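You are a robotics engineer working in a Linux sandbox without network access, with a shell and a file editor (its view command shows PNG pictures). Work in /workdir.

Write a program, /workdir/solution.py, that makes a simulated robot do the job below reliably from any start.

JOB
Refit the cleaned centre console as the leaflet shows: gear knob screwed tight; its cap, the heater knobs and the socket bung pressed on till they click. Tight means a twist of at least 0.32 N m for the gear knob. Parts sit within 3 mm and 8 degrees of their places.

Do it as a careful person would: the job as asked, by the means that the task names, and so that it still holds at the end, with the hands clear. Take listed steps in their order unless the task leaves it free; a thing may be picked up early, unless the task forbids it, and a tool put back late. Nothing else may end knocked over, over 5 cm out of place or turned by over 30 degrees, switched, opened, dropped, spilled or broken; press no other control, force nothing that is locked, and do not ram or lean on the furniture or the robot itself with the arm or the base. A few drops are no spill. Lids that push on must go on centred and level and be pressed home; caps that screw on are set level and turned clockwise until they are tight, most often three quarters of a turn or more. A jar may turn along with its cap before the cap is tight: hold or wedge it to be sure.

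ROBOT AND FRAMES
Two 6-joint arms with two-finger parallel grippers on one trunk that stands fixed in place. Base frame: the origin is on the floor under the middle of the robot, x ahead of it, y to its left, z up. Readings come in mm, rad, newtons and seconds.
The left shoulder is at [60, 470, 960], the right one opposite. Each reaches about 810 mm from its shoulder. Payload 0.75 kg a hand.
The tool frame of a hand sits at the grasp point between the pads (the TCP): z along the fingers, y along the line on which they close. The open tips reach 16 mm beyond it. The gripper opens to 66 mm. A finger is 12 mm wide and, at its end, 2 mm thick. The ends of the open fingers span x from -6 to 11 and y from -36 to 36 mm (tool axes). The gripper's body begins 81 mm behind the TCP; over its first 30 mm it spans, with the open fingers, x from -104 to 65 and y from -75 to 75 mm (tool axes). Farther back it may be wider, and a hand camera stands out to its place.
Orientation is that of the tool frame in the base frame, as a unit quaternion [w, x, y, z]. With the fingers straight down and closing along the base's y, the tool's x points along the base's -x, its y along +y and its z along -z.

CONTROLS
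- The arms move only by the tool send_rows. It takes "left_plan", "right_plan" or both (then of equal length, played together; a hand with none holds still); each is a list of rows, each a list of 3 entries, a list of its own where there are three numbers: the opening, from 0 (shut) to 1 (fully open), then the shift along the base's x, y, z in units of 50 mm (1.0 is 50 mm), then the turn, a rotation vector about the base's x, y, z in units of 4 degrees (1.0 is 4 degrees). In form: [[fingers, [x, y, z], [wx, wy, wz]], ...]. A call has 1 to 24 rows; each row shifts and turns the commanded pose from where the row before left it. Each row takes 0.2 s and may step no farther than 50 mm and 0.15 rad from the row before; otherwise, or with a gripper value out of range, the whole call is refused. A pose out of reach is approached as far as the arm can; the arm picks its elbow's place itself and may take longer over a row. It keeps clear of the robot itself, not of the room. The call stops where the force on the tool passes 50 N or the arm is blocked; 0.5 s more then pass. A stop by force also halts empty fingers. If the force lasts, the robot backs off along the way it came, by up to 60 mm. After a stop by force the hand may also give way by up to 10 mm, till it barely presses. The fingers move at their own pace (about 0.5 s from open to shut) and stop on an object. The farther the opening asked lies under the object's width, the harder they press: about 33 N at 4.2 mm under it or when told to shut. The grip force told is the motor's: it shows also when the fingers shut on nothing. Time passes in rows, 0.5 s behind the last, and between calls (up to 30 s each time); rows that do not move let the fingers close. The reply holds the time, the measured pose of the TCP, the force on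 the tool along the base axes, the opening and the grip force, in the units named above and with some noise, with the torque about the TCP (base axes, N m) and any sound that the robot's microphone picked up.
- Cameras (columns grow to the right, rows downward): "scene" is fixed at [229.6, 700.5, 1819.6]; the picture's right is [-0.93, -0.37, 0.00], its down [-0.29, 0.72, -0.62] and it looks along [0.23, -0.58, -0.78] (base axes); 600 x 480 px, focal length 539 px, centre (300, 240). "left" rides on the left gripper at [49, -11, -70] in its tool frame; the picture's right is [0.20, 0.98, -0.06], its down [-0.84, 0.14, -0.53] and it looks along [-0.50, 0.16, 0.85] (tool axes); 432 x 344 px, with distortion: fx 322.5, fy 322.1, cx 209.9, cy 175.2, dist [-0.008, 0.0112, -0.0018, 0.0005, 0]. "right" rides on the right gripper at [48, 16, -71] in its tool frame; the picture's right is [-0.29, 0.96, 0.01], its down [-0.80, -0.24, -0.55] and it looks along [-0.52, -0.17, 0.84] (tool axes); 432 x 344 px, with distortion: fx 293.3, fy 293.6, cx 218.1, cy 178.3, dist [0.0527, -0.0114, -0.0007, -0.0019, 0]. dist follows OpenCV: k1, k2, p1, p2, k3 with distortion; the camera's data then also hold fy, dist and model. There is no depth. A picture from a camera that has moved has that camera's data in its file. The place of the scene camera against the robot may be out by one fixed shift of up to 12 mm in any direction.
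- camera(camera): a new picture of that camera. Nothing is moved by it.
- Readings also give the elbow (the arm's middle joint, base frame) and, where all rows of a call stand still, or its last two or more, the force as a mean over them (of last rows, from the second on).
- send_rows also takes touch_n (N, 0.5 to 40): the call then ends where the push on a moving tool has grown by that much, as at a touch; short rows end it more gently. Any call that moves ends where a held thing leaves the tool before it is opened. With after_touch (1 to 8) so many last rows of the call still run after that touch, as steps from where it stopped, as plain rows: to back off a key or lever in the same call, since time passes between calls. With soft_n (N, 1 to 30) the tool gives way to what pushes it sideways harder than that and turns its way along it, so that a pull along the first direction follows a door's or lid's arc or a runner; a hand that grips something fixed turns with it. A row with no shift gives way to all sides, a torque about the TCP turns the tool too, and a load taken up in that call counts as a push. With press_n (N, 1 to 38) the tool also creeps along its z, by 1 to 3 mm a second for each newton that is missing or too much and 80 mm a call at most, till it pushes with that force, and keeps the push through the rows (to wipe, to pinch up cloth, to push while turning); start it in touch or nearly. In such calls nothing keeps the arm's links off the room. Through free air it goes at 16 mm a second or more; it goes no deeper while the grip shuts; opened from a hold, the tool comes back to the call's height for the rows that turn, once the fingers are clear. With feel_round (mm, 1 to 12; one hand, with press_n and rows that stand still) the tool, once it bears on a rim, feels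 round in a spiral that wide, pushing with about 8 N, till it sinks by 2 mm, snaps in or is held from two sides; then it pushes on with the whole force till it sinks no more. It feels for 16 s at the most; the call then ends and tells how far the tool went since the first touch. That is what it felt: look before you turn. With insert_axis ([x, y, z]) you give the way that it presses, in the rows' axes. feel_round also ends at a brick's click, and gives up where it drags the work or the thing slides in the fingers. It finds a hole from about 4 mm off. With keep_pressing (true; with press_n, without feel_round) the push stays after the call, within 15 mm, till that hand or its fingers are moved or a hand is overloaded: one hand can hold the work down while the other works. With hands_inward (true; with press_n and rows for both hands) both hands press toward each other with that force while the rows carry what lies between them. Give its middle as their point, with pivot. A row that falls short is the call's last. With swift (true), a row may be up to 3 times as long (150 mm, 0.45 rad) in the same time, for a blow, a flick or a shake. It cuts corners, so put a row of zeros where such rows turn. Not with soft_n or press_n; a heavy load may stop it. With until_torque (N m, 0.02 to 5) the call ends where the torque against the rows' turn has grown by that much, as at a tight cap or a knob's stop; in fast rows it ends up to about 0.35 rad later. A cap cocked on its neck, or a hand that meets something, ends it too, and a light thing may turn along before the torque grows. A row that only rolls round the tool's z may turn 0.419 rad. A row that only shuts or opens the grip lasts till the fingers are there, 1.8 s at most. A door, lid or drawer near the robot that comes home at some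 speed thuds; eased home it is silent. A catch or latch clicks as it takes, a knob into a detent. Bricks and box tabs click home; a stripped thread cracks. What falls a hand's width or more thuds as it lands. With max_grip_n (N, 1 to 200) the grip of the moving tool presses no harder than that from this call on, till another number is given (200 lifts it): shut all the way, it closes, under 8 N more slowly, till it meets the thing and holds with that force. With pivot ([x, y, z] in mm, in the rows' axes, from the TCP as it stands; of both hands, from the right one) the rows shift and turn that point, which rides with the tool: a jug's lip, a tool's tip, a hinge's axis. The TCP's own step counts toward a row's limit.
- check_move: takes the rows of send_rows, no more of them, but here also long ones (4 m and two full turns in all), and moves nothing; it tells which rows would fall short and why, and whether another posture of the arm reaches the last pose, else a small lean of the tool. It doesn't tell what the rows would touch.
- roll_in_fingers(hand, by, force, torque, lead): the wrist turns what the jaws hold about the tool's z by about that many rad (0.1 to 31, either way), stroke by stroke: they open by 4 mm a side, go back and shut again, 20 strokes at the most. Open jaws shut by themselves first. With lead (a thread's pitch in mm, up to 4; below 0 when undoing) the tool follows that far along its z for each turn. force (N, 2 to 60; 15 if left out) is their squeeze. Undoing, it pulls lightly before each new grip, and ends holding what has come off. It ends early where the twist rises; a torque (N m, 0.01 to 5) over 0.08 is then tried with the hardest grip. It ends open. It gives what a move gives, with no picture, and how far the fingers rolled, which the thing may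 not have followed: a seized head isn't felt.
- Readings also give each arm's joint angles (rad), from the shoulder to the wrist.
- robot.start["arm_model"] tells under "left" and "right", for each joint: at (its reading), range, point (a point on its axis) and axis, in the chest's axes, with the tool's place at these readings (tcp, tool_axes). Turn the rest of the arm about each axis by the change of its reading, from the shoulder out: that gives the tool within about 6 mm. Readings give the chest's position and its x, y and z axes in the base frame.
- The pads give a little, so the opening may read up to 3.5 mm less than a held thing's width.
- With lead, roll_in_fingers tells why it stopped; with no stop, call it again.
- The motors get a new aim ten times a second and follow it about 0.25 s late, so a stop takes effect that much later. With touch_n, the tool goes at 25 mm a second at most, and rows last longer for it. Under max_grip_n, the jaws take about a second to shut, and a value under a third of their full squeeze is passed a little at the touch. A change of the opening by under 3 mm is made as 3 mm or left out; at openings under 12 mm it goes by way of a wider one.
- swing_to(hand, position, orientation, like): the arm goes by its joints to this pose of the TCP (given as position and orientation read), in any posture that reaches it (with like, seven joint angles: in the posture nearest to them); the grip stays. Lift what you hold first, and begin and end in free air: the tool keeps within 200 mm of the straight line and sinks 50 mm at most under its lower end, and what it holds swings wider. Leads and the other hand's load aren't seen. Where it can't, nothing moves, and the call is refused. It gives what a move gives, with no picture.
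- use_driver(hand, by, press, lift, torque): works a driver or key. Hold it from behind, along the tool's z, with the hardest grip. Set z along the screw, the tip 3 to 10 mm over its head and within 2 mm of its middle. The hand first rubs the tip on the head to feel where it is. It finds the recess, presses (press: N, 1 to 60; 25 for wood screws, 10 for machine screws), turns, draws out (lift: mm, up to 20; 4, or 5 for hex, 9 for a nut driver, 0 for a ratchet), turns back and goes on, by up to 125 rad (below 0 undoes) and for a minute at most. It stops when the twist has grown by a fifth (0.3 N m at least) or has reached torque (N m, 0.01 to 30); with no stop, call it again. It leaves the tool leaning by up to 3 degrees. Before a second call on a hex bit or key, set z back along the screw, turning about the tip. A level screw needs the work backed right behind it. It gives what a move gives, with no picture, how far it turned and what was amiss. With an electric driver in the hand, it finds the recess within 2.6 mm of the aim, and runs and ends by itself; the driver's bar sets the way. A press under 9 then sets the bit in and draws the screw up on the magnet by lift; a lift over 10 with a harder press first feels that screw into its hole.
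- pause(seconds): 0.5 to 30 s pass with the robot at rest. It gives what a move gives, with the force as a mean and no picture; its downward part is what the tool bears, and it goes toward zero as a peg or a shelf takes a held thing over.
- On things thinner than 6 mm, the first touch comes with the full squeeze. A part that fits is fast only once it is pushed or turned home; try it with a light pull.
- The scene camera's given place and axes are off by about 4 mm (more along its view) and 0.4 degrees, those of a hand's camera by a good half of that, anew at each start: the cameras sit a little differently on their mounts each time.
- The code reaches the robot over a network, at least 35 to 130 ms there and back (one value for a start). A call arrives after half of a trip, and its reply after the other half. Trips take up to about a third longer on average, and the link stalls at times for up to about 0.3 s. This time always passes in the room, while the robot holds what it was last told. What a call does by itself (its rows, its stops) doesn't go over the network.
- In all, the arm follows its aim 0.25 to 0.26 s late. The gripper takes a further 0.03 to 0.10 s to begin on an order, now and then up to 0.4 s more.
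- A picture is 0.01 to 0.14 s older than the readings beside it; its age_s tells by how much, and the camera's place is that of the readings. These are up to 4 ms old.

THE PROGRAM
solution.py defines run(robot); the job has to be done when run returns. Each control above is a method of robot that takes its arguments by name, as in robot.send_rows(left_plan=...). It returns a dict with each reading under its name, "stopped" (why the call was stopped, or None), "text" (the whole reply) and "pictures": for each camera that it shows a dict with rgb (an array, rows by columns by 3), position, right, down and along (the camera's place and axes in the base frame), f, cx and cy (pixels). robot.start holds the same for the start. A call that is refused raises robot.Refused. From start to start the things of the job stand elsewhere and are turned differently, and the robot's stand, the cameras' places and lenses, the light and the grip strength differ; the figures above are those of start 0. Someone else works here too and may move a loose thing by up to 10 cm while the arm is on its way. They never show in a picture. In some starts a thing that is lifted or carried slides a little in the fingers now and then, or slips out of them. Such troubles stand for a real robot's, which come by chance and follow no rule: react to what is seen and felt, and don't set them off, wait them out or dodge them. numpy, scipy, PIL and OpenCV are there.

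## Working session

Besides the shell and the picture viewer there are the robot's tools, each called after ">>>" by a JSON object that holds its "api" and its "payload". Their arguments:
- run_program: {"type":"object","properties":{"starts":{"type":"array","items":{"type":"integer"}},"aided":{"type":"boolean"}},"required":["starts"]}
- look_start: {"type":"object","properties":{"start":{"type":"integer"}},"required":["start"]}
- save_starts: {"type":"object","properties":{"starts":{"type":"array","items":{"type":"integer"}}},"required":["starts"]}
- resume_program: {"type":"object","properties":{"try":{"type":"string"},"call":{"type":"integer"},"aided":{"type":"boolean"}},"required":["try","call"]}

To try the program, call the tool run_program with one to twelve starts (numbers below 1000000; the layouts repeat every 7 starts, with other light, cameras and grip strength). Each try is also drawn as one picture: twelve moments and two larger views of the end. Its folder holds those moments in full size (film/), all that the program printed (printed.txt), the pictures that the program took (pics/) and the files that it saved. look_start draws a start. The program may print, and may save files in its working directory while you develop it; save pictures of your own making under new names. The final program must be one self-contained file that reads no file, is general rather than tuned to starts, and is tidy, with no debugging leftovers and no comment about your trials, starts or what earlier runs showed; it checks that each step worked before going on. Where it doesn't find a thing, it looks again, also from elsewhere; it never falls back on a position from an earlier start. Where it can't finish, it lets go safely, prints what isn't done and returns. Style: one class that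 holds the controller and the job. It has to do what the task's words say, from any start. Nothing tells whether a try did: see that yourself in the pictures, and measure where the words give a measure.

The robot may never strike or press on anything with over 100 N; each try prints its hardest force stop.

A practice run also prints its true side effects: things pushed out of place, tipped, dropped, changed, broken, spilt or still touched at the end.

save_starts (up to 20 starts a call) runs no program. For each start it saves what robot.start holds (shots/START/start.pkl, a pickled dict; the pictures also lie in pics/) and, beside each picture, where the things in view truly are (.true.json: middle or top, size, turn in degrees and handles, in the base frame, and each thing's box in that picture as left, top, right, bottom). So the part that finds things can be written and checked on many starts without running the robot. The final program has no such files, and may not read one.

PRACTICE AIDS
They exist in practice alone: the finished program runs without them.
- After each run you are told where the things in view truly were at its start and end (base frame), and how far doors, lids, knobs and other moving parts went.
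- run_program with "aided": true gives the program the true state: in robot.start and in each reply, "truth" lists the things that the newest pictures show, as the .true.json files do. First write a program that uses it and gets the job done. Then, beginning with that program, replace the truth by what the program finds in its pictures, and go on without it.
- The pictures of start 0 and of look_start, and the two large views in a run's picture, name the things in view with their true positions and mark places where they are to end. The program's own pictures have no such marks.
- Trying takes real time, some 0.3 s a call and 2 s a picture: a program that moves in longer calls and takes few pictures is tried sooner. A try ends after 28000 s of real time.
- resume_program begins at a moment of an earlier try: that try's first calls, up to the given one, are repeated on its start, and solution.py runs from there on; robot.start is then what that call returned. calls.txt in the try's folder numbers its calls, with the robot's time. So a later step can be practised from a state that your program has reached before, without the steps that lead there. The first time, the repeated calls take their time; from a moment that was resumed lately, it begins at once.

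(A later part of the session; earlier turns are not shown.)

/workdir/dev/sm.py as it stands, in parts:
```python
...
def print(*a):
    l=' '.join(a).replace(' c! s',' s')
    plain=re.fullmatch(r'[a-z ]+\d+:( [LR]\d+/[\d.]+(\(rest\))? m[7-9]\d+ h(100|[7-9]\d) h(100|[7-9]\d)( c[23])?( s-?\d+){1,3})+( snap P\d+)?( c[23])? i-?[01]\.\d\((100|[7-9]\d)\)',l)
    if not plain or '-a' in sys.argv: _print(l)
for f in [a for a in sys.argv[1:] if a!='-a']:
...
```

>>> {"api": "run_program", "payload": {"starts": [23,24,25,26,27,28,29,30,31,32,33,34], "aided": true}}

```text
start 23: the program ran to its end; ended at 1528 s after 1135 calls; force stops 0; side effects: none; picture: runs/028_start23/film.png
truly, at the start (base frame, mm): centre console middle [584.0, -61.0, 803.0], turned -88.0 degrees; red switch middle [415.0, 225.0, 755.0], turned -100.0 degrees; blue switch middle [364.0, 31.0, 755.0], turned -50.0 degrees; white switch middle [478.0, 332.0, 755.0], turned -52.0 degrees; orange switch middle [317.0, 90.0, 755.0], turned -109.0 degrees; yellow switch middle [420.0, 319.0, 755.0], turned -87.0 degrees; green switch middle [309.0, 242.0, 755.0], turned -79.0 degrees; cup liner middle [477.0, -387.0, 766.0], turned -85.0 degrees; cup liner middle [543.0, -533.0, 766.0], turned -80.0 degrees; coin holder middle [662.0, -495.0, 756.0], turned -74.0 degrees; gear gaiter middle [602.0, -405.0, 769.0], turned -73.0 degrees; gaiter collar middle [681.0, 296.0, 746.0], turned -103.0 degrees; gear knob middle [743.0, -304.0, 765.0], turned -68.0 degrees; knob cap middle [673.0, -346.0, 749.0], turned -90.0 degrees; heater knob middle [557.0, 239.0, 751.0], turned -44.0 degrees; heater knob middle [475.0, 240.0, 751.0], turned -80.0 degrees
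truly, at the end (base frame, mm): centre console middle [589.0, -63.0, 803.0], turned -89.0 degrees; red switch middle [542.0, 55.0, 787.0], turned -89.0 degrees; blue switch middle [586.0, 56.0, 787.0], turned -89.0 degrees; white switch middle [630.0, 57.0, 787.0], turned -89.0 degrees; orange switch middle [546.0, -108.0, 787.0], turned -89.0 degrees; yellow switch middle [590.0, -107.0, 787.0], turned -89.0 degrees; green switch middle [634.0, -106.0, 787.0], turned -89.0 degrees; cup liner middle [551.0, -174.0, 776.0], turned -70.0 degrees; cup liner middle [632.0, -172.0, 776.0], turned 24.0 degrees; coin holder middle [594.0, -242.0, 786.0], turned -89.0 degrees; gear gaiter middle [588.0, -26.0, 811.0], turned -89.0 degrees; gaiter collar middle [587.0, -26.0, 844.0], turned -90.0 degrees; gear knob middle [588.0, -26.0, 874.0], turned 171.0 degrees; knob cap middle [588.0, -26.0, 901.0], turned -106.0 degrees; heater knob middle [532.0, 114.0, 799.0], turned -59.0 degrees; heater knob middle [638.0, 116.0, 799.0], turned 9.0 degrees
real 1824s

start 24: the program ran to its end; ended at 1781 s after 1262 calls; force stops 0; side effects: none; picture: runs/028_start24/film.png
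truly, at the start (base frame, mm): centre console middle [522.0, -181.0, 791.0], turned -97.0 degrees; red switch middle [495.0, 214.0, 748.0], turned -105.0 degrees; blue switch middle [420.0, 96.0, 748.0], turned -105.0 degrees; green switch middle [418.0, 150.0, 748.0], turned -90.0 degrees; orange switch middle [513.0, 101.0, 748.0], turned -92.0 degrees; yellow switch middle [481.0, 318.0, 748.0], turned -94.0 degrees; white switch middle [617.0, 313.0, 748.0], turned -129.0 degrees; cup liner middle [369.0, -329.0, 758.0], turned -71.0 degrees; cup liner middle [361.0, -418.0, 758.0], turned -81.0 degrees; coin holder middle [512.0, -556.0, 749.0], turned -101.0 degrees; gear gaiter middle [470.0, -457.0, 761.0], turned -87.0 degrees; gaiter collar middle [740.0, 256.0, 740.0], turned -99.0 degrees; gear knob middle [625.0, -442.0, 757.0], turned -112.0 degrees; knob cap middle [726.0, -423.0, 742.0], turned -79.0 degrees; heater knob middle [550.0, 194.0, 745.0], turned -93.0 degrees; heater knob middle [550.0, 248.0, 745.0], turned -77.0 degrees
truly, at the end (base frame, mm): centre console middle [518.0, -179.0, 791.0], turned -97.0 degrees; red switch middle [491.0, -69.0, 777.0], turned -97.0 degrees; blue switch middle [531.0, -74.0, 777.0], turned -97.0 degrees; green switch middle [570.0, -78.0, 777.0], turned -97.0 degrees; orange switch middle [474.0, -214.0, 777.0], turned -97.0 degrees; yellow switch middle [514.0, -218.0, 777.0], turned -97.0 degrees; cup liner middle [470.0, -274.0, 767.0], turned -70.0 degrees; cup liner middle [542.0, -282.0, 767.0], turned -66.0 degrees; coin holder middle [499.0, -338.0, 776.0], turned -97.0 degrees; gear gaiter middle [522.0, -146.0, 798.0], turned -97.0 degrees; gaiter collar middle [522.0, -146.0, 828.0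], turned -79.0 degrees; gear knob middle [522.0, -146.0, 855.0], turned 154.0 degrees; knob cap middle [522.0, -146.0, 878.0], turned -48.0 degrees; heater knob middle [490.0, -15.0, 788.0], turned -152.0 degrees; heater knob middle [584.0, -26.0, 788.0], turned -151.0 degrees; socket bung middle [537.0, -21.0, 777.0], turned -113.0 degrees
real 1938s

start 25: the program ran to its end; ended at 1505 s after 1185 calls; force stops 0; side effects: none; picture: runs/028_start25/film.png
truly, at the start (base frame, mm): centre console middle [521.0, -13.0, 800.0], turned -101.0 degrees; red switch middle [483.0, 301.0, 755.0], turned -80.0 degrees; blue switch middle [365.0, 231.0, 755.0], turned -118.0 degrees; green switch middle [384.0, 312.0, 755.0], turned -123.0 degrees; orange switch middle [415.0, 217.0, 755.0], turned -96.0 degrees; white switch middle [503.0, 344.0, 755.0], turned -81.0 degrees; yellow switch middle [414.0, 414.0, 755.0], turned -79.0 degrees; cup liner middle [493.0, -314.0, 766.0], turned -74.0 degrees; cup liner middle [506.0, -438.0, 766.0], turned -46.0 degrees; coin holder middle [619.0, -435.0, 756.0], turned -90.0 degrees; gear gaiter middle [587.0, -311.0, 769.0], turned -81.0 degrees; gaiter collar middle [647.0, 392.0, 747.0], turned -94.0 degrees; gear knob middle [686.0, -283.0, 765.0], turned -115.0 degrees; knob cap middle [675.0, -363.0, 750.0], turned -101.0 degrees; heater knob middle [678.0, 161.0, 752.0], turned -48.0 degrees; heater knob middle [586.0, 262.0, 752.0], turned -66.0 degrees
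truly, at the end (base frame, mm): centre console middle [523.0, -13.0, 800.0], turned -101.0 degrees; red switch middle [504.0, 101.0, 785.0], turned -101.0 degrees; blue switch middle [543.0, 93.0, 785.0], turned -101.0 degrees; green switch middle [583.0, 85.0, 785.0], turned -101.0 degrees; orange switch middle [475.0, -46.0, 785.0], turned -101.0 degrees; white switch middle [514.0, -53.0, 785.0], turned -101.0 degrees; yellow switch middle [554.0, -61.0, 785.0], turned -101.0 degrees; cup liner middle [467.0, -106.0, 775.0], turned -58.0 degrees; cup liner middle [538.0, -120.0, 774.0], turned -16.0 degrees; coin holder middle [490.0, -174.0, 784.0], turned -101.0 degrees; gear gaiter middle [529.0, 21.0, 806.0], turned -101.0 degrees; gaiter collar middle [529.0, 20.0, 837.0], turned -80.0 degrees; gear knob middle [529.0, 20.0, 864.0], turned 72.0 degrees; knob cap middle [529.0, 20.0, 889.0], turned -117.0 degrees; heater knob middle [602.0, 137.0, 796.0], turned -94.0 degrees; heater knob middle [507.0, 156.0, 796.0], turned -81.0 degrees
real 1833s

start 26: the program ran to its end; ended at 1628 s after 1390 calls; force stops 0; side effects: none; picture: runs/028_start26/film.png
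truly, at the start (base frame, mm): centre console middle [497.0, -20.0, 805.0], turned -91.0 degrees; red switch middle [423.0, 317.0, 761.0], turned -93.0 degrees; blue switch middle [360.0, 195.0, 761.0], turned -85.0 degrees; green switch middle [377.0, 373.0, 761.0], turned -73.0 degrees; orange switch middle [449.0, 256.0, 761.0], turned -83.0 degrees; white switch middle [461.0, 412.0, 761.0], turned -102.0 degrees; yellow switch middle [384.0, 453.0, 761.0], turned -110.0 degrees; cup liner middle [435.0, -297.0, 771.0], turned -97.0 degrees; cup liner middle [437.0, -403.0, 771.0], turned -79.0 degrees; coin holder middle [589.0, -416.0, 762.0], turned -103.0 degrees; gear gaiter middle [558.0, -323.0, 774.0], turned -76.0 degrees; gaiter collar middle [618.0, 451.0, 753.0], turned -57.0 degrees; gear knob middle [665.0, -291.0, 770.0], turned -88.0 degrees; knob cap middle [733.0, -366.0, 755.0], turned -99.0 degrees; heater knob middle [541.0, 326.0, 758.0], turned -88.0 degrees; heater knob middle [541.0, 407.0, 758.0], turned -66.0 degrees
truly, at the end (base frame, mm): centre console middle [485.0, -24.0, 805.0], turned -88.0 degrees; red switch middle [440.0, 83.0, 791.0], turned -88.0 degrees; blue switch middle [481.0, 85.0, 791.0], turned -88.0 degrees; green switch middle [521.0, 86.0, 791.0], turned -88.0 degrees; orange switch middle [446.0, -66.0, 791.0], turned -88.0 degrees; white switch middle [487.0, -64.0, 791.0], turned -88.0 degrees; yellow switch middle [527.0, -63.0, 791.0], turned -88.0 degrees; cup liner middle [452.0, -127.0, 781.0], turned -78.0 degrees; cup liner middle [526.0, -125.0, 781.0], turned -45.0 degrees; coin holder middle [492.0, -188.0, 790.0], turned -88.0 degrees; gear gaiter middle [484.0, 10.0, 812.0], turned -88.0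 degrees; gaiter collar middle [484.0, 11.0, 843.0], turned -141.0 degrees; gear knob middle [484.0, 10.0, 877.0], turned -38.0 degrees; knob cap middle [733.0, -366.0, 755.0], turned -99.0 degrees; heater knob middle [527.0, 141.0, 802.0], turned -101.0 degrees; heater knob middle [430.0, 137.0, 802.0], turned -93.0 degrees
Stopped because the gear knob would not screw down tight. Not fitted: gear knob, knob cap.
real 1782s

start 27: the program ran to its end; ended at 1379 s after 985 calls; force stops 0; side effects: none; picture: runs/028_start27/film.png
truly, at the start (base frame, mm): centre console middle [533.0, -30.0, 785.0], turned -69.0 degrees; red switch middle [468.0, 206.0, 742.0], turned -73.0 degrees; blue switch middle [380.0, 196.0, 742.0], turned -72.0 degrees; green switch middle [403.0, 279.0, 742.0], turned -90.0 degrees; orange switch middle [320.0, 217.0, 742.0], turned -73.0 degrees; white switch middle [280.0, 336.0, 742.0], turned -113.0 degrees; yellow switch middle [332.0, 343.0, 742.0], turned -44.0 degrees; cup liner middle [410.0, -238.0, 753.0], turned -56.0 degrees; cup liner middle [479.0, -333.0, 753.0], turned -49.0 degrees; coin holder middle [572.0, -411.0, 743.0], turned -46.0 degrees; gear gaiter middle [572.0, -288.0, 755.0], turned -58.0 degrees; gaiter collar middle [668.0, 382.0, 735.0], turned -70.0 degrees; gear knob middle [675.0, -252.0, 752.0], turned -99.0 degrees; knob cap middle [744.0, -391.0, 737.0], turned -107.0 degrees; heater knob middle [523.0, 309.0, 740.0], turned -83.0 degrees; heater knob middle [570.0, 346.0, 740.0], turned -102.0 degrees
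truly, at the end (base frame, mm): centre console middle [534.0, -31.0, 785.0], turned -67.0 degrees; blue switch middle [494.0, 66.0, 771.0], turned -68.0 degrees; green switch middle [530.0, 81.0, 771.0], turned -67.0 degrees; yellow switch middle [585.0, -51.0, 771.0], turned -68.0 degrees; cup liner middle [604.0, -107.0, 761.0], turned -131.0 degrees; cup liner middle [539.0, -135.0, 762.0], turned -33.0 degrees; coin holder middle [596.0, -176.0, 770.0], turned -68.0 degrees; gear gaiter middle [521.0, 0.0, 795.0], turned -68.0 degrees; gaiter collar middle [668.0, 382.0, 735.0], turned -70.0 degrees; gear knob middle [675.0, -252.0, 752.0], turned -99.0 degrees; knob cap middle [744.0, -391.0, 737.0], turned -107.0 degrees; heater knob middle [516.0, 132.0, 782.0], turned -97.0 degrees; socket bung middle [473.0, 114.0, 771.0], turned -124.0 degrees
Stopped because the gaiter was not found. Not fitted: gaiter, collar, gear knob, knob cap.
real 1183s

start 28: the program ran to its end; ended at 1585 s after 1189 calls; force stops 0; side effects: none; picture: runs/028_start28/film.png
truly, at the start (base frame, mm): centre console middle [547.0, -70.0, 805.0], turned -80.0 degrees; red switch middle [545.0, 271.0, 755.0], turned -105.0 degrees; blue switch middle [446.0, 196.0, 755.0], turned -82.0 degrees; yellow switch middle [451.0, 373.0, 755.0], turned -102.0 degrees; orange switch middle [515.0, 212.0, 755.0], turned -132.0 degrees; green switch middle [519.0, 332.0, 755.0], turned -91.0 degrees; white switch middle [487.0, 259.0, 755.0], turned -85.0 degrees; cup liner middle [488.0, -359.0, 767.0], turned -78.0 degrees; cup liner middle [411.0, -478.0, 767.0], turned -82.0 degrees; coin holder middle [538.0, -497.0, 757.0], turned -74.0 degrees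; gear gaiter middle [605.0, -371.0, 771.0], turned -100.0 degrees; gaiter collar middle [746.0, 319.0, 747.0], turned -89.0 degrees; gear knob middle [731.0, -341.0, 766.0], turned -93.0 degrees; knob cap middle [705.0, -502.0, 749.0], turned -100.0 degrees; heater knob middle [642.0, 216.0, 752.0], turned -97.0 degrees; heater knob middle [620.0, 314.0, 752.0], turned -83.0 degrees
truly, at the end (base frame, mm): centre console middle [554.0, -69.0, 805.0], turned -81.0 degrees; red switch middle [492.0, 43.0, 789.0], turned -81.0 degrees; blue switch middle [536.0, 50.0, 789.0], turned -81.0 degrees; yellow switch middle [580.0, 57.0, 789.0], turned -81.0 degrees; orange switch middle [516.0, -120.0, 789.0], turned -81.0 degrees; green switch middle [561.0, -114.0, 789.0], turned -81.0 degrees; white switch middle [606.0, -107.0, 789.0], turned -82.0 degrees; cup liner middle [531.0, -188.0, 777.0], turned -64.0 degrees; cup liner middle [611.0, -175.0, 777.0], turned 7.0 degrees; coin holder middle [581.0, -251.0, 788.0], turned -81.0 degrees; gear gaiter middle [548.0, -32.0, 813.0], turned -82.0 degrees; gaiter collar middle [548.0, -32.0, 847.0], turned -120.0 degrees; gear knob middle [548.0, -32.0, 877.0], turned 151.0 degrees; knob cap middle [548.0, -32.0, 904.0], turned -41.0 degrees; heater knob middle [580.0, 118.0, 801.0], turned -112.0 degrees; heater knob middle [474.0, 102.0, 801.0], turned -114.0 degrees
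real 1809s

start 29: the program ran to its end; ended at 992 s after 782 calls; force stops 0; side effects: none; picture: runs/028_start29/film.png
truly, at the start (base frame, mm): centre console middle [504.0, -127.0, 789.0], turned -76.0 degrees; red switch middle [351.0, 226.0, 743.0], turned -100.0 degrees; blue switch middle [277.0, 12.0, 743.0], turned -88.0 degrees; yellow switch middle [360.0, 342.0, 743.0], turned -91.0 degrees; orange switch middle [253.0, 59.0, 743.0], turned -126.0 degrees; green switch middle [316.0, 84.0, 743.0], turned -124.0 degrees; white switch middle [307.0, 281.0, 743.0], turned -97.0 degrees; cup liner middle [373.0, -375.0, 754.0], turned -84.0 degrees; cup liner middle [423.0, -473.0, 754.0], turned -51.0 degrees; coin holder middle [608.0, -531.0, 744.0], turned -64.0 degrees; gear gaiter middle [548.0, -406.0, 757.0], turned -70.0 degrees; gaiter collar middle [599.0, 325.0, 735.0], turned -51.0 degrees; gear knob middle [723.0, -258.0, 753.0], turned -103.0 degrees; knob cap middle [722.0, -393.0, 738.0], turned -93.0 degrees; heater knob middle [429.0, 133.0, 740.0], turned -87.0 degrees; heater knob middle [446.0, 207.0, 740.0], turned -114.0 degrees
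truly, at the end (base frame, mm): centre console middle [513.0, -134.0, 789.0], turned -78.0 degrees; red switch middle [449.0, -35.0, 774.0], turned -78.0 degrees; blue switch middle [489.0, -26.0, 774.0], turned -78.0 degrees; yellow switch middle [530.0, -17.0, 774.0], turned -78.0 degrees; orange switch middle [482.0, -183.0, 774.0], turned -78.0 degrees; green switch middle [522.0, -174.0, 774.0], turned -78.0 degrees; white switch middle [562.0, -165.0, 774.0], turned -78.0 degrees; cup liner middle [571.0, -227.0, 764.0], turned -70.0 degrees; cup liner middle [499.0, -243.0, 764.0], turned -23.0 degrees; coin holder middle [538.0, -491.0, 744.0], turned -63.0 degrees; gear gaiter middle [548.0, -406.0, 757.0], turned -70.0 degrees; gaiter collar middle [599.0, 325.0, 735.0], turned -51.0 degrees; gear knob middle [723.0, -258.0, 753.0], turned -103.0 degrees; knob cap middle [722.0, -393.0, 738.0], turned -93.0 degrees; heater knob middle [430.0, 17.0, 785.0], turned -88.0 degrees; heater knob middle [526.0, 38.0, 785.0], turned 168.0 degrees
Stopped because the coin holder would not go home. Not fitted: coin holder, gaiter, collar, gear knob, knob cap.
real 912s

start 30: the program ran to its end; ended at 1428 s after 1086 calls; force stops 0; side effects: none; picture: runs/028_start30/film.png
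truly, at the start (base frame, mm): centre console middle [584.0, -61.0, 803.0], turned -88.0 degrees; red switch middle [415.0, 225.0, 755.0], turned -100.0 degrees; blue switch middle [364.0, 31.0, 755.0], turned -50.0 degrees; white switch middle [478.0, 332.0, 755.0], turned -52.0 degrees; orange switch middle [317.0, 90.0, 755.0], turned -109.0 degrees; yellow switch middle [420.0, 319.0, 755.0], turned -87.0 degrees; green switch middle [309.0, 242.0, 755.0], turned -79.0 degrees; cup liner middle [477.0, -387.0, 766.0], turned -85.0 degrees; cup liner middle [543.0, -533.0, 766.0], turned -80.0 degrees; coin holder middle [662.0, -495.0, 756.0], turned -74.0 degrees; gear gaiter middle [602.0, -405.0, 769.0], turned -73.0 degrees; gaiter collar middle [681.0, 296.0, 746.0], turned -103.0 degrees; gear knob middle [743.0, -304.0, 765.0], turned -68.0 degrees; knob cap middle [673.0, -346.0, 749.0], turned -90.0 degrees; heater knob middle [557.0, 239.0, 751.0], turned -44.0 degrees; heater knob middle [475.0, 240.0, 751.0], turned -80.0 degrees
truly, at the end (base frame, mm): centre console middle [586.0, -61.0, 803.0], turned -88.0 degrees; red switch middle [537.0, 55.0, 787.0], turned -88.0 degrees; blue switch middle [581.0, 57.0, 787.0], turned -88.0 degrees; white switch middle [626.0, 59.0, 787.0], turned -88.0 degrees; orange switch middle [543.0, -106.0, 787.0], turned -88.0 degrees; yellow switch middle [587.0, -105.0, 787.0], turned -88.0 degrees; green switch middle [631.0, -103.0, 787.0], turned -88.0 degrees; cup liner middle [630.0, -170.0, 776.0], turned 5.0 degrees; cup liner middle [550.0, -173.0, 776.0], turned -35.0 degrees; coin holder middle [593.0, -240.0, 786.0], turned -88.0 degrees; gear gaiter middle [585.0, -23.0, 811.0], turned -88.0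 degrees; gaiter collar middle [584.0, -24.0, 844.0], turned -89.0 degrees; gear knob middle [584.0, -24.0, 874.0], turned 169.0 degrees; knob cap middle [584.0, -24.0, 901.0], turned -105.0 degrees; heater knob middle [632.0, 119.0, 799.0], turned 16.0 degrees; heater knob middle [526.0, 115.0, 799.0], turned -95.0 degrees
real 1713s

start 31: the program ran to its end; ended at 1927 s after 1469 calls; force stops 0; side effects: none; picture: runs/028_start31/film.png
truly, at the start (base frame, mm): centre console middle [522.0, -181.0, 791.0], turned -97.0 degrees; red switch middle [495.0, 214.0, 748.0], turned -105.0 degrees; blue switch middle [420.0, 96.0, 748.0], turned -105.0 degrees; green switch middle [418.0, 150.0, 748.0], turned -90.0 degrees; orange switch middle [513.0, 100.0, 748.0], turned -92.0 degrees; yellow switch middle [481.0, 318.0, 748.0], turned -94.0 degrees; white switch middle [617.0, 313.0, 748.0], turned -129.0 degrees; cup liner middle [369.0, -329.0, 758.0], turned -71.0 degrees; cup liner middle [361.0, -419.0, 758.0], turned -81.0 degrees; coin holder middle [512.0, -556.0, 749.0], turned -101.0 degrees; gear gaiter middle [470.0, -457.0, 761.0], turned -87.0 degrees; gaiter collar middle [740.0, 256.0, 740.0], turned -99.0 degrees; gear knob middle [625.0, -442.0, 757.0], turned -112.0 degrees; knob cap middle [726.0, -423.0, 742.0], turned -79.0 degrees; heater knob middle [550.0, 194.0, 745.0], turned -93.0 degrees; heater knob middle [550.0, 248.0, 745.0], turned -77.0 degrees
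truly, at the end (base frame, mm): centre console middle [514.0, -212.0, 791.0], turned -96.0 degrees; red switch middle [486.0, -103.0, 777.0], turned -96.0 degrees; blue switch middle [525.0, -107.0, 777.0], turned -96.0 degrees; green switch middle [565.0, -111.0, 777.0], turned -96.0 degrees; orange switch middle [470.0, -248.0, 777.0], turned -96.0 degrees; yellow switch middle [510.0, -252.0, 777.0], turned -96.0 degrees; white switch middle [549.0, -256.0, 777.0], turned -96.0 degrees; cup liner middle [468.0, -307.0, 767.0], turned -73.0 degrees; cup liner middle [539.0, -315.0, 767.0], turned -67.0 degrees; coin holder middle [498.0, -372.0, 776.0], turned -96.0 degrees; gear gaiter middle [517.0, -179.0, 798.0], turned -96.0 degrees; gaiter collar middle [517.0, -179.0, 828.0], turned -99.0 degrees; gear knob middle [517.0, -179.0, 855.0], turned 157.0 degrees; knob cap middle [517.0, -179.0, 878.0], turned -32.0 degrees; heater knob middle [483.0, -49.0, 788.0], turned -153.0 degrees; heater knob middle [578.0, -59.0, 788.0], turned 176.0 degrees
real 2112s

start 32: the program ran to its end; ended at 643 s after 448 calls; force stops 0; side effects: none; picture: runs/028_start32/film.png
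truly, at the start (base frame, mm): centre console middle [521.0, -13.0, 800.0], turned -101.0 degrees; red switch middle [483.0, 301.0, 755.0], turned -80.0 degrees; blue switch middle [365.0, 231.0, 755.0], turned -118.0 degrees; green switch middle [384.0, 312.0, 755.0], turned -123.0 degrees; orange switch middle [415.0, 217.0, 755.0], turned -96.0 degrees; white switch middle [503.0, 344.0, 755.0], turned -81.0 degrees; yellow switch middle [414.0, 414.0, 755.0], turned -79.0 degrees; cup liner middle [493.0, -314.0, 766.0], turned -74.0 degrees; cup liner middle [506.0, -438.0, 766.0], turned -46.0 degrees; coin holder middle [619.0, -435.0, 756.0], turned -90.0 degrees; gear gaiter middle [587.0, -311.0, 769.0], turned -81.0 degrees; gaiter collar middle [647.0, 392.0, 747.0], turned -94.0 degrees; gear knob middle [686.0, -283.0, 765.0], turned -115.0 degrees; knob cap middle [675.0, -363.0, 750.0], turned -101.0 degrees; heater knob middle [678.0, 161.0, 752.0], turned -48.0 degrees; heater knob middle [586.0, 262.0, 752.0], turned -66.0 degrees
truly, at the end (base frame, mm): centre console middle [525.0, -13.0, 800.0], turned -101.0 degrees; red switch middle [506.0, 101.0, 785.0], turned -101.0 degrees; blue switch middle [546.0, 93.0, 785.0], turned -101.0 degrees; green switch middle [586.0, 85.0, 785.0], turned -101.0 degrees; orange switch middle [477.0, -45.0, 785.0], turned -101.0 degrees; white switch middle [517.0, -53.0, 785.0], turned -102.0 degrees; yellow switch middle [557.0, -61.0, 785.0], turned -102.0 degrees; cup liner middle [493.0, -314.0, 766.0], turned -74.0 degrees; cup liner middle [506.0, -438.0, 766.0], turned -46.0 degrees; coin holder middle [619.0, -435.0, 756.0], turned -90.0 degrees; gear gaiter middle [587.0, -311.0, 769.0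], turned -81.0 degrees; gaiter collar middle [647.0, 392.0, 747.0], turned -94.0 degrees; gear knob middle [686.0, -283.0, 765.0], turned -115.0 degrees; knob cap middle [675.0, -363.0, 750.0], turned -101.0 degrees; heater knob middle [678.0, 161.0, 752.0], turned -48.0 degrees; heater knob middle [604.0, 137.0, 796.0], turned -51.0 degrees
Stopped because no hand can take the heater knob where it lies. Not fitted: heater knob, cup liner, cup liner, coin holder, gaiter, collar, gear knob, knob cap.
real 640s

start 33: the program ran to its end; ended at 1394 s after 1087 calls; force stops 0; side effects: none; picture: runs/028_start33/film.png
truly, at the start (base frame, mm): centre console middle [497.0, -20.0, 805.0], turned -91.0 degrees; red switch middle [423.0, 317.0, 761.0], turned -93.0 degrees; blue switch middle [360.0, 195.0, 761.0], turned -85.0 degrees; green switch middle [377.0, 373.0, 761.0], turned -73.0 degrees; orange switch middle [449.0, 256.0, 761.0], turned -83.0 degrees; white switch middle [461.0, 412.0, 761.0], turned -102.0 degrees; yellow switch middle [384.0, 453.0, 761.0], turned -110.0 degrees; cup liner middle [435.0, -297.0, 771.0], turned -97.0 degrees; cup liner middle [437.0, -403.0, 771.0], turned -79.0 degrees; coin holder middle [589.0, -416.0, 762.0], turned -103.0 degrees; gear gaiter middle [558.0, -323.0, 774.0], turned -76.0 degrees; gaiter collar middle [619.0, 451.0, 753.0], turned -57.0 degrees; gear knob middle [665.0, -291.0, 770.0], turned -88.0 degrees; knob cap middle [733.0, -366.0, 755.0], turned -99.0 degrees; heater knob middle [541.0, 326.0, 758.0], turned -88.0 degrees; heater knob middle [541.0, 407.0, 758.0], turned -66.0 degrees
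truly, at the end (base frame, mm): centre console middle [497.0, -21.0, 805.0], turned -91.0 degrees; red switch middle [459.0, 88.0, 791.0], turned -91.0 degrees; blue switch middle [499.0, 88.0, 791.0], turned -91.0 degrees; green switch middle [540.0, 87.0, 791.0], turned -91.0 degrees; orange switch middle [456.0, -61.0, 791.0], turned -91.0 degrees; white switch middle [497.0, -61.0, 791.0], turned -91.0 degrees; yellow switch middle [538.0, -62.0, 791.0], turned -91.0 degrees; cup liner middle [458.0, -122.0, 780.0], turned -81.0 degrees; cup liner middle [532.0, -123.0, 780.0], turned -49.0 degrees; coin holder middle [495.0, -185.0, 790.0], turned -91.0 degrees; gear gaiter middle [498.0, 14.0, 812.0], turned -91.0 degrees; gaiter collar middle [498.0, 13.0, 843.0], turned -151.0 degrees; gear knob middle [498.0, 13.0, 870.0], turned -117.0 degrees; knob cap middle [498.0, 13.0, 895.0], turned -51.0 degrees; heater knob middle [451.0, 143.0, 802.0], turned -104.0 degrees; heater knob middle [548.0, 142.0, 802.0], turned -96.0 degrees
real 1620s

start 34: the program ran to its end; ended at 1718 s after 1233 calls; force stops 0; side effects: none; picture: runs/028_start34/film.png
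truly, at the start (base frame, mm): centre console middle [533.0, -30.0, 785.0], turned -69.0 degrees; red switch middle [468.0, 206.0, 742.0], turned -73.0 degrees; blue switch middle [380.0, 196.0, 742.0], turned -72.0 degrees; green switch middle [403.0, 279.0, 742.0], turned -90.0 degrees; orange switch middle [320.0, 217.0, 742.0], turned -73.0 degrees; white switch middle [280.0, 336.0, 742.0], turned -113.0 degrees; yellow switch middle [332.0, 343.0, 742.0], turned -44.0 degrees; cup liner middle [410.0, -238.0, 753.0], turned -56.0 degrees; cup liner middle [479.0, -333.0, 753.0], turned -49.0 degrees; coin holder middle [572.0, -411.0, 743.0], turned -46.0 degrees; gear gaiter middle [572.0, -288.0, 755.0], turned -58.0 degrees; gaiter collar middle [668.0, 382.0, 735.0], turned -70.0 degrees; gear knob middle [675.0, -252.0, 752.0], turned -99.0 degrees; knob cap middle [744.0, -391.0, 737.0], turned -107.0 degrees; heater knob middle [523.0, 309.0, 740.0], turned -83.0 degrees; heater knob middle [570.0, 346.0, 740.0], turned -102.0 degrees
truly, at the end (base frame, mm): centre console middle [549.0, -27.0, 785.0], turned -69.0 degrees; red switch middle [475.0, 57.0, 771.0], turned -69.0 degrees; blue switch middle [512.0, 70.0, 771.0], turned -69.0 degrees; green switch middle [549.0, 85.0, 771.0], turned -69.0 degrees; orange switch middle [526.0, -78.0, 771.0], turned -69.0 degrees; white switch middle [563.0, -64.0, 771.0], turned -69.0 degrees; yellow switch middle [599.0, -50.0, 771.0], turned -69.0 degrees; cup liner middle [550.0, -131.0, 761.0], turned -58.0 degrees; cup liner middle [617.0, -106.0, 761.0], turned -114.0 degrees; coin holder middle [606.0, -176.0, 770.0], turned -70.0 degrees; gear gaiter middle [537.0, 4.0, 792.0], turned -69.0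 degrees; gaiter collar middle [578.0, -19.0, 779.0], turned -100.0 degrees; gear knob middle [675.0, -252.0, 752.0], turned -99.0 degrees; knob cap middle [744.0, -391.0, 737.0], turned -107.0 degrees; heater knob middle [450.0, 103.0, 782.0], turned -103.0 degrees; heater knob middle [537.0, 136.0, 782.0], turned -115.0 degrees
Stopped because the collar was not found. Not fitted: collar, gear knob, knob cap.
real 1610s
```

```bash
cd /workdir; sed -i "s/    if not plain or '-a'/    plain=plain or re.fullmatch(r'cup liner \\\\d+: \\\\S+ m[7-9]\\\\d h[7-9]\\\\d h[6-9]\\\\d( s\\\\d+)+ P\\\\d+ i-?0.\\\\d\\\\([89]\\\\d\\\\)',l) or 'survey' in l\n    if not plain or '-a'/" dev/sm.py; python dev/sm.py $(cd runs; ls -d 028_*) | cut -c1-330
```

```text
== 028_start23
white switch 76: L46/5.4 m90 h90 h82~4 s1 c3 i0.5(99)
yellow switch 243: L0/0.3(rest) m88 h98 h97 s-1 R20/2.0 m95 h93 h93 s4 h70~4 creep!319 s17 h86~4/t4 s16 i0.6(99)
heater knob 423: L28/3.2 m89 h92 h92 creep!446 s2 snap P27 i1.0(95)
gaiter 615: R36/2.7 m87 h67 h63 s62 s59 s53 s5 s-1 i0.1(78)
collar 675: L44/6.3 m86 h84~4 h82 s-0 i-0.2(74)
gear knob 714: R40/3.0 m80 h76 h76 s-1 screw738 ................................ i0.6(86)
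knob cap 1081: R36/5.5 m95 h81 h77 s5 h78 s1 snap P27 i0.3(90)
== 028_start24
white switch 295: L4/0.3(rest) m86 h93 h91~3 s0 R4/1.1 m88 h95 h86 s1 i0.4(100)
socket bung 521: L32/4.1 m83 h91 h90 creep!544 s21 s10 s4 snap P29 i-0.1(97)
collar 867: L40/6.0(rest) m84 h80~4 h91~5/t4 s0 R8/2.3 m94 h87 h90 s0 i-0.1(75)
gear knob 937: R8/0.3 m89 h81 h81 s-1 screw961 .................... i0.1(79)
== 028_start25
socket bung 350: L50/5.1(rest) m84 h66 h74~4 s-1 L8/1.0 m89 h86 h92 s11 s6 snap P25 i0.0(96)
cup liner 549: R0/1.3 m87 h88 h76 s22 s14 s11 s4 s0 i-0.1(96)
coin holder 592: R4/1.0 m67 h73~4 h76 s3 h80 creep!632 s4 h83 creep!650 s4 P42 i-0.3(88)
collar 731: L24/3.8 m04!735 SEARCH735 L24/3.3 m97 h94 h93 s-1 i0.1(75)
gear knob 770: R36/2.3 m88 h79 h86 s-1 screw793 .............................. i-0.7(88)
knob cap 1134: R32/4.6 m79 h93~3 h84 s1 snap P26 i0.2(94)
== 028_start26
cup liner 566: R0/1.3 m93 h92 h76 s30 s28 P35 i8.4(95)@617 P32 i1.6(91)
coin holder 648: R0/1.0 m70 R0/1.2 m61 R0/1.0 m72 h89 h91 s14 s-2 i-1.1(86)
collar 730: L20/3.1 m99 h94 h91~3 s0 i0.2(74)
gear knob 762: R24/1.4 m12!765 SEARCH765 R40/3.2 m80 h73 h88 s-2 screw795 ... m!811...... m!855. m!860.. m!874. m!880.. m!891. m!896.. m!906... m!926..... m!961.. m!974.............................................................. c2 i6.8(85)@1387
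== 028_start27
socket bung 396: L12/1.2 m86 h88 h83 s10 P38 i1.5(94) s6 snap P39 i-0.5(94)
heater knob 509: L0/0.7 m89 h91 h92 s2 P43 i0.7(91) s5 snap P33 i-0.2(90)
coin holder 661: R12/1.4 m80 h86 h89 s-1 c5 iinf(87)@702 R12/2.5 m92 h92 h93 s-1 i-0.2(93)
gaiter 735: R28/1.8 m85 h82 h86 s59 s56 s34 s30 h40!784/t19 SEARCH787
== 028_start28
white switch 182: L0/0.3(rest) m97 h97 h97 s1 R24/2.1 m28!222 SEARCH222 R24/2.2 m96 h97 h91 s14 s1 i0.7(100)
heater knob 481: L16/1.4 m94 h94 h93 s2 snap P25 c6 i0.2(95)
collar 710: L40/4.9 m91 h69 h75 s30 s28 h74 s10 s0 i0.4(76)
gear knob 759: R32/1.9 m93 h86 h78 s3 s1 screw790 ............................ i-0.1(83)
== 028_start29
orange switch 288: R0/1.3 m89 creep!298 R0/1.3 m82 h98 h99 s12 s0 i-0.0(98)
socket bung 338: L8/1.0 m87 h89 h89 s12 s4 P37 c4 i0.6(95) s5 snap P10 i0.3(95)
heater knob 410: L16/1.7 m95 h73~3/t4 h80/t4 s2 P40 c3 i0.8(95) s6 snap P33 i-0.4(95)
coin holder 633: R4/1.0 m32!635 SEARCH635 R0/1.3 m74 h54!658 R0/1.3 m73 h45!675 R0/1.3 m73 h48!689 R0/1.3 m71 h42!707 R0/1.3 m81 h42!725 R0/1.3 m80 h41!742 R0/1.3 m79 h42!761 R0/1.3 m76 h44!776
== 028_start30
yellow switch 244: L0/0.3(rest) m97 h98 h98 s-1 R20/2.0 m91 h90~2 h92 s13 s0 i0.5(99)
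collar 641: L44/6.3 m81 h87~3 h80 s9 s-1 i0.1(77)
gear knob 679: R40/2.9 m82 h78 h75 s-1 screw702 ............................... i0.5(85)
== 028_start31
green switch 91: L0/0.2(rest) m84 h98 h96 s-1 R28/2.8 m22!129 SEARCH129 R28/2.9 m87 h98 h89 s-0 i0.5(96)
orange switch 465: L8/0.4(rest) m93 h99 h98 s-0 R4/1.1 m96 h99 h78 s3 P41 i0.1(97)
heater knob 599: L40/7.4 m87 creep!609 L40/7.4 m89 h87 h88 s6 s2 snap P24 c3 i0.3(92)
cup liner 695: R0/1.3 m90 h84 h87 s31 P37 i12.0(95)@751 P33 i11.2(95)@780 P35 i9.9(75)@807 R0/1.3 m85 h88 h64/t6 c! c25 s14 s12 s2 P46 c7 i8.4(89)@870 P30 i5.2(94)@902 P32 i0.4(94)
gear knob 1138: R4/0.2 m86 h81 h78 s-1 screw1162 .................... i-0.1(77)
== 028_start32
heater knob 446: noroute
== 028_start33
yellow switch 178: L0/0.3(rest) m90 h98 h98 s1 R20/1.9 m85 h97 h93 c2 s3 P41 i0.8(99)
orange switch 336: L0/0.3(rest) m89 h99 h99 s1 R4/1.1 m89 h98 h91 s2 P45 i0.4(99)
coin holder 657: R0/1.0 m75 h87~3 h90 s14 s-2 i-0.6(90)
collar 738: L20/3.1 m98 h94 h84 s0 i0.6(69)
gear knob 771: R24/1.3 m88 h89 h88 s-2 screw792 .................... c2 i0.4(80)
knob cap 1046: R28/3.4 m80 h87~3 h71 s6 snap s1 P12 i0.9(89)
== 028_start34
green switch 81: L16/2.0 m93 h87 h87 c2 s3 P38 c9 c4 i0.1(88)
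blue switch 135: L16/2.3 m85 h85 h91 s12 s3 h86 s18 h87 creep!183 s19 s12 s2 P40 i0.1(93)
red switch 211: L8/1.6 m86 h89 h82 s13 s3 P40 c4 i0.3(95)
white switch 326: L0/0.4(rest) m85 h75 h94~3 s1 R20/1.9 m97 h95 h92 s-0 c3 i0.7(100)
socket bung 464: L12/1.2 m87 h90~2 h85 c2 s5 P40 c5 i0.8(95) s9 snap P16 i-0.4(95)
heater knob 533: L8/1.0 m93 h82 h89 s2 P41 i0.8(95) s9 snap P26 i0.3(93)
heater knob 601: L0/0.8 m91 h85 h94~3 s0 snap P29 i-0.4(92)
gaiter 776: R28/1.9 m80 h70 h83 s2 P24 c3 i2.4(55)/t5 P31 iinf(66)@848/t5 R28/2.0 m87/t5 h67/t4 h83 s54 s48 s2 P34 iinf(59)@916/t5 R28/2.0 m86/t5 h68/t4 h83 s-1 i0.3(85)
collar 961: L32/3.9 m80 creep!976 L32/3.8 m83 creep!993 L32/3.8 m82 creep!1010 L32/3.8 m84 h66~3 h73 c7 s27 h38!1050/t19 SEARCH1053
```

```bash
cd /workdir; sed -n '/PART gear knob/,$p' runs/028_start26/trace.txt | cut -c1-170 | sed -n '6,32p;70,76p'; tail -5 runs/028_start26/trace.txt | cut -c1-170
```

```text
  found 769 [ 734.1 -236.6  745.9] tilt 0
  route 769 right lean 40 cost 3.2 entry 4.1 [497.1   9.6 858.5] 0.1s
    measure 771 True [-0.5 -0.9  0.2 -0.1  0.1  0. ] 0.80 0.80 0.79 seen 1.00 TRUE-est [ 1.2 -0.2  1.8] tilt 0
    creep 779 True 7 -0.3 [-0.  0. -0.]
    hold 782 True [ 0.2 -0.1  0.5 -0.   0.   0. ] 0.68 0.73 0.72 seen 0.77 gap 41.0/41.7 TRUE-est [ 1.9 -0.3  1.9] tilt 0
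    hold 785 True [ 0.2 -0.  -0.1  0.   0.1 -0. ] 0.86 0.88 0.86 seen 0.79 gap 41.0/41.7 TRUE-est [ 0.5 -0.  -0.4] tilt 0
    console 785 False [0. 0. 0.] sup 1.00 n 7 
    console 789 True [-0. -0. -0.] sup 0.85 n 233 
    creep 792 True 3 1.1 [0.7 0.2 0. ]
    sink 795 3 left -2.1 [-0.4  0.1] [-6. -8.  4.]
    insert 795 left -2.1
  screw 795
    turn 797 -25 [-0.5  0.2 66.1] [ -9. -15.   5.] [11, 16] 41.0
    measure 801 True [ 4.2  3.5  3.2  0.1 -0.1  0. ] 0.32 0.27 0.87 seen 1.00 TRUE-est [-4.9 -4.  -3.5] tilt 0
    creep 801 True 0 -5.5 [-3.8 -7.1  0. ]
    turn 802 0 [-4.8  3.8 69.5] [0. 2. 0.] [] 39.6
    measure 806 True [-0.8 -1.4 -2.4 -0.   0.  -0. ] 0.86 0.86 0.86 seen 1.00 TRUE-est [-3.6 -3.2 -1.1] tilt 0
    creep 806 True 0 -4.6 [-4.2 -2.8  0. ]
    turn 807 0 [-3.4  3.  67. ] [ 0.  2. -1.] [] 39.8
    measure 811 False [0. 0. 0. 0. 0. 0.] 0.21 0.21 0.16 seen 1.00 TRUE-est [-3.6 -3.2 -1.1] tilt 0
    creep 812 True 1 -14.9 [-3.9 -3.4  0. ]
    turn 813 0 [-6.2 -0.3 67. ] [-1. -0.  1.] [] 37.3
    measure 817 True [ 2.2 -3.4 -4.1 -0.2  0.3 -0. ] 0.84 0.55 0.20 seen 1.00 TRUE-est [-2.8 -2.7  3. ] tilt 0
    creep 817 True 0 -8.8 [-5.9 -2.7  0. ]
    turn 818 0 [-4.2  0.5 62.8] [-3. -4.  1.] [] 37.7
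    measure 822 True [ 0.4 -0.7  4.  -0.   0.1  0. ] 0.50 0.87 0.50 seen 1.00 TRUE-est [-1.6 -3.3 -1. ] tilt 0
    creep 822 True 0 -21.1 [-5.6 -3.3  0. ]
    measure 906 False [0. 0. 0. 0. 0. 0.] 0.33 0.43 0.27 seen 1.00 TRUE-est [-0.  -4.1 -0.9] tilt 0
    creep 907 True 1 -2.5 [-4.3 -0.7  0. ]
    turn 908 0 [-4.3 -0.2 66.8] [ 3.  1. -0.] [] 41.3
    measure 912 True [-3.8  0.6 -1.  -0.1  0.   0. ] 0.84 0.84 0.84 seen 1.00 TRUE-est [ 3.8 -4.7  0.1] tilt 0
    creep 916 True 4 -6.1 [0.8 1.4 0. ]
    turn 917 0 [-3.6 -2.7 65.8] [-4. -4. -0.] [] 39.4
    measure 921 True [ 1.5 -0.9  1.   0.   0.1  0. ] 0.84 0.84 0.84 seen 1.00 TRUE-est [ 1.  -2.6 -0.8] tilt 0
    turn 1378 -10 [  3.8 -13.6  65. ] [15. 15.  6.] [15] 41.3
    measure 1382 True [-0.   0.7 -0.1  0.   0.1 -0. ] 0.86 0.86 0.86 seen 1.00 TRUE-est [13.5  2.7  0. ] tilt 0
    creep 1382 True 0 -2.8 [-0.7  2.2  0. ]
    console 1387 True [-1.4 -0.8 -0. ] sup 0.86 n 299 SLID
    inspect 1387 6.8 [ 0.4 -0.   6.8] lean 0 0.85 0.69 0.28 0.29 0.36 0.26 seen 1.00 TRUE-est [ 0.1  0.4 -0.1] tilt 0
```

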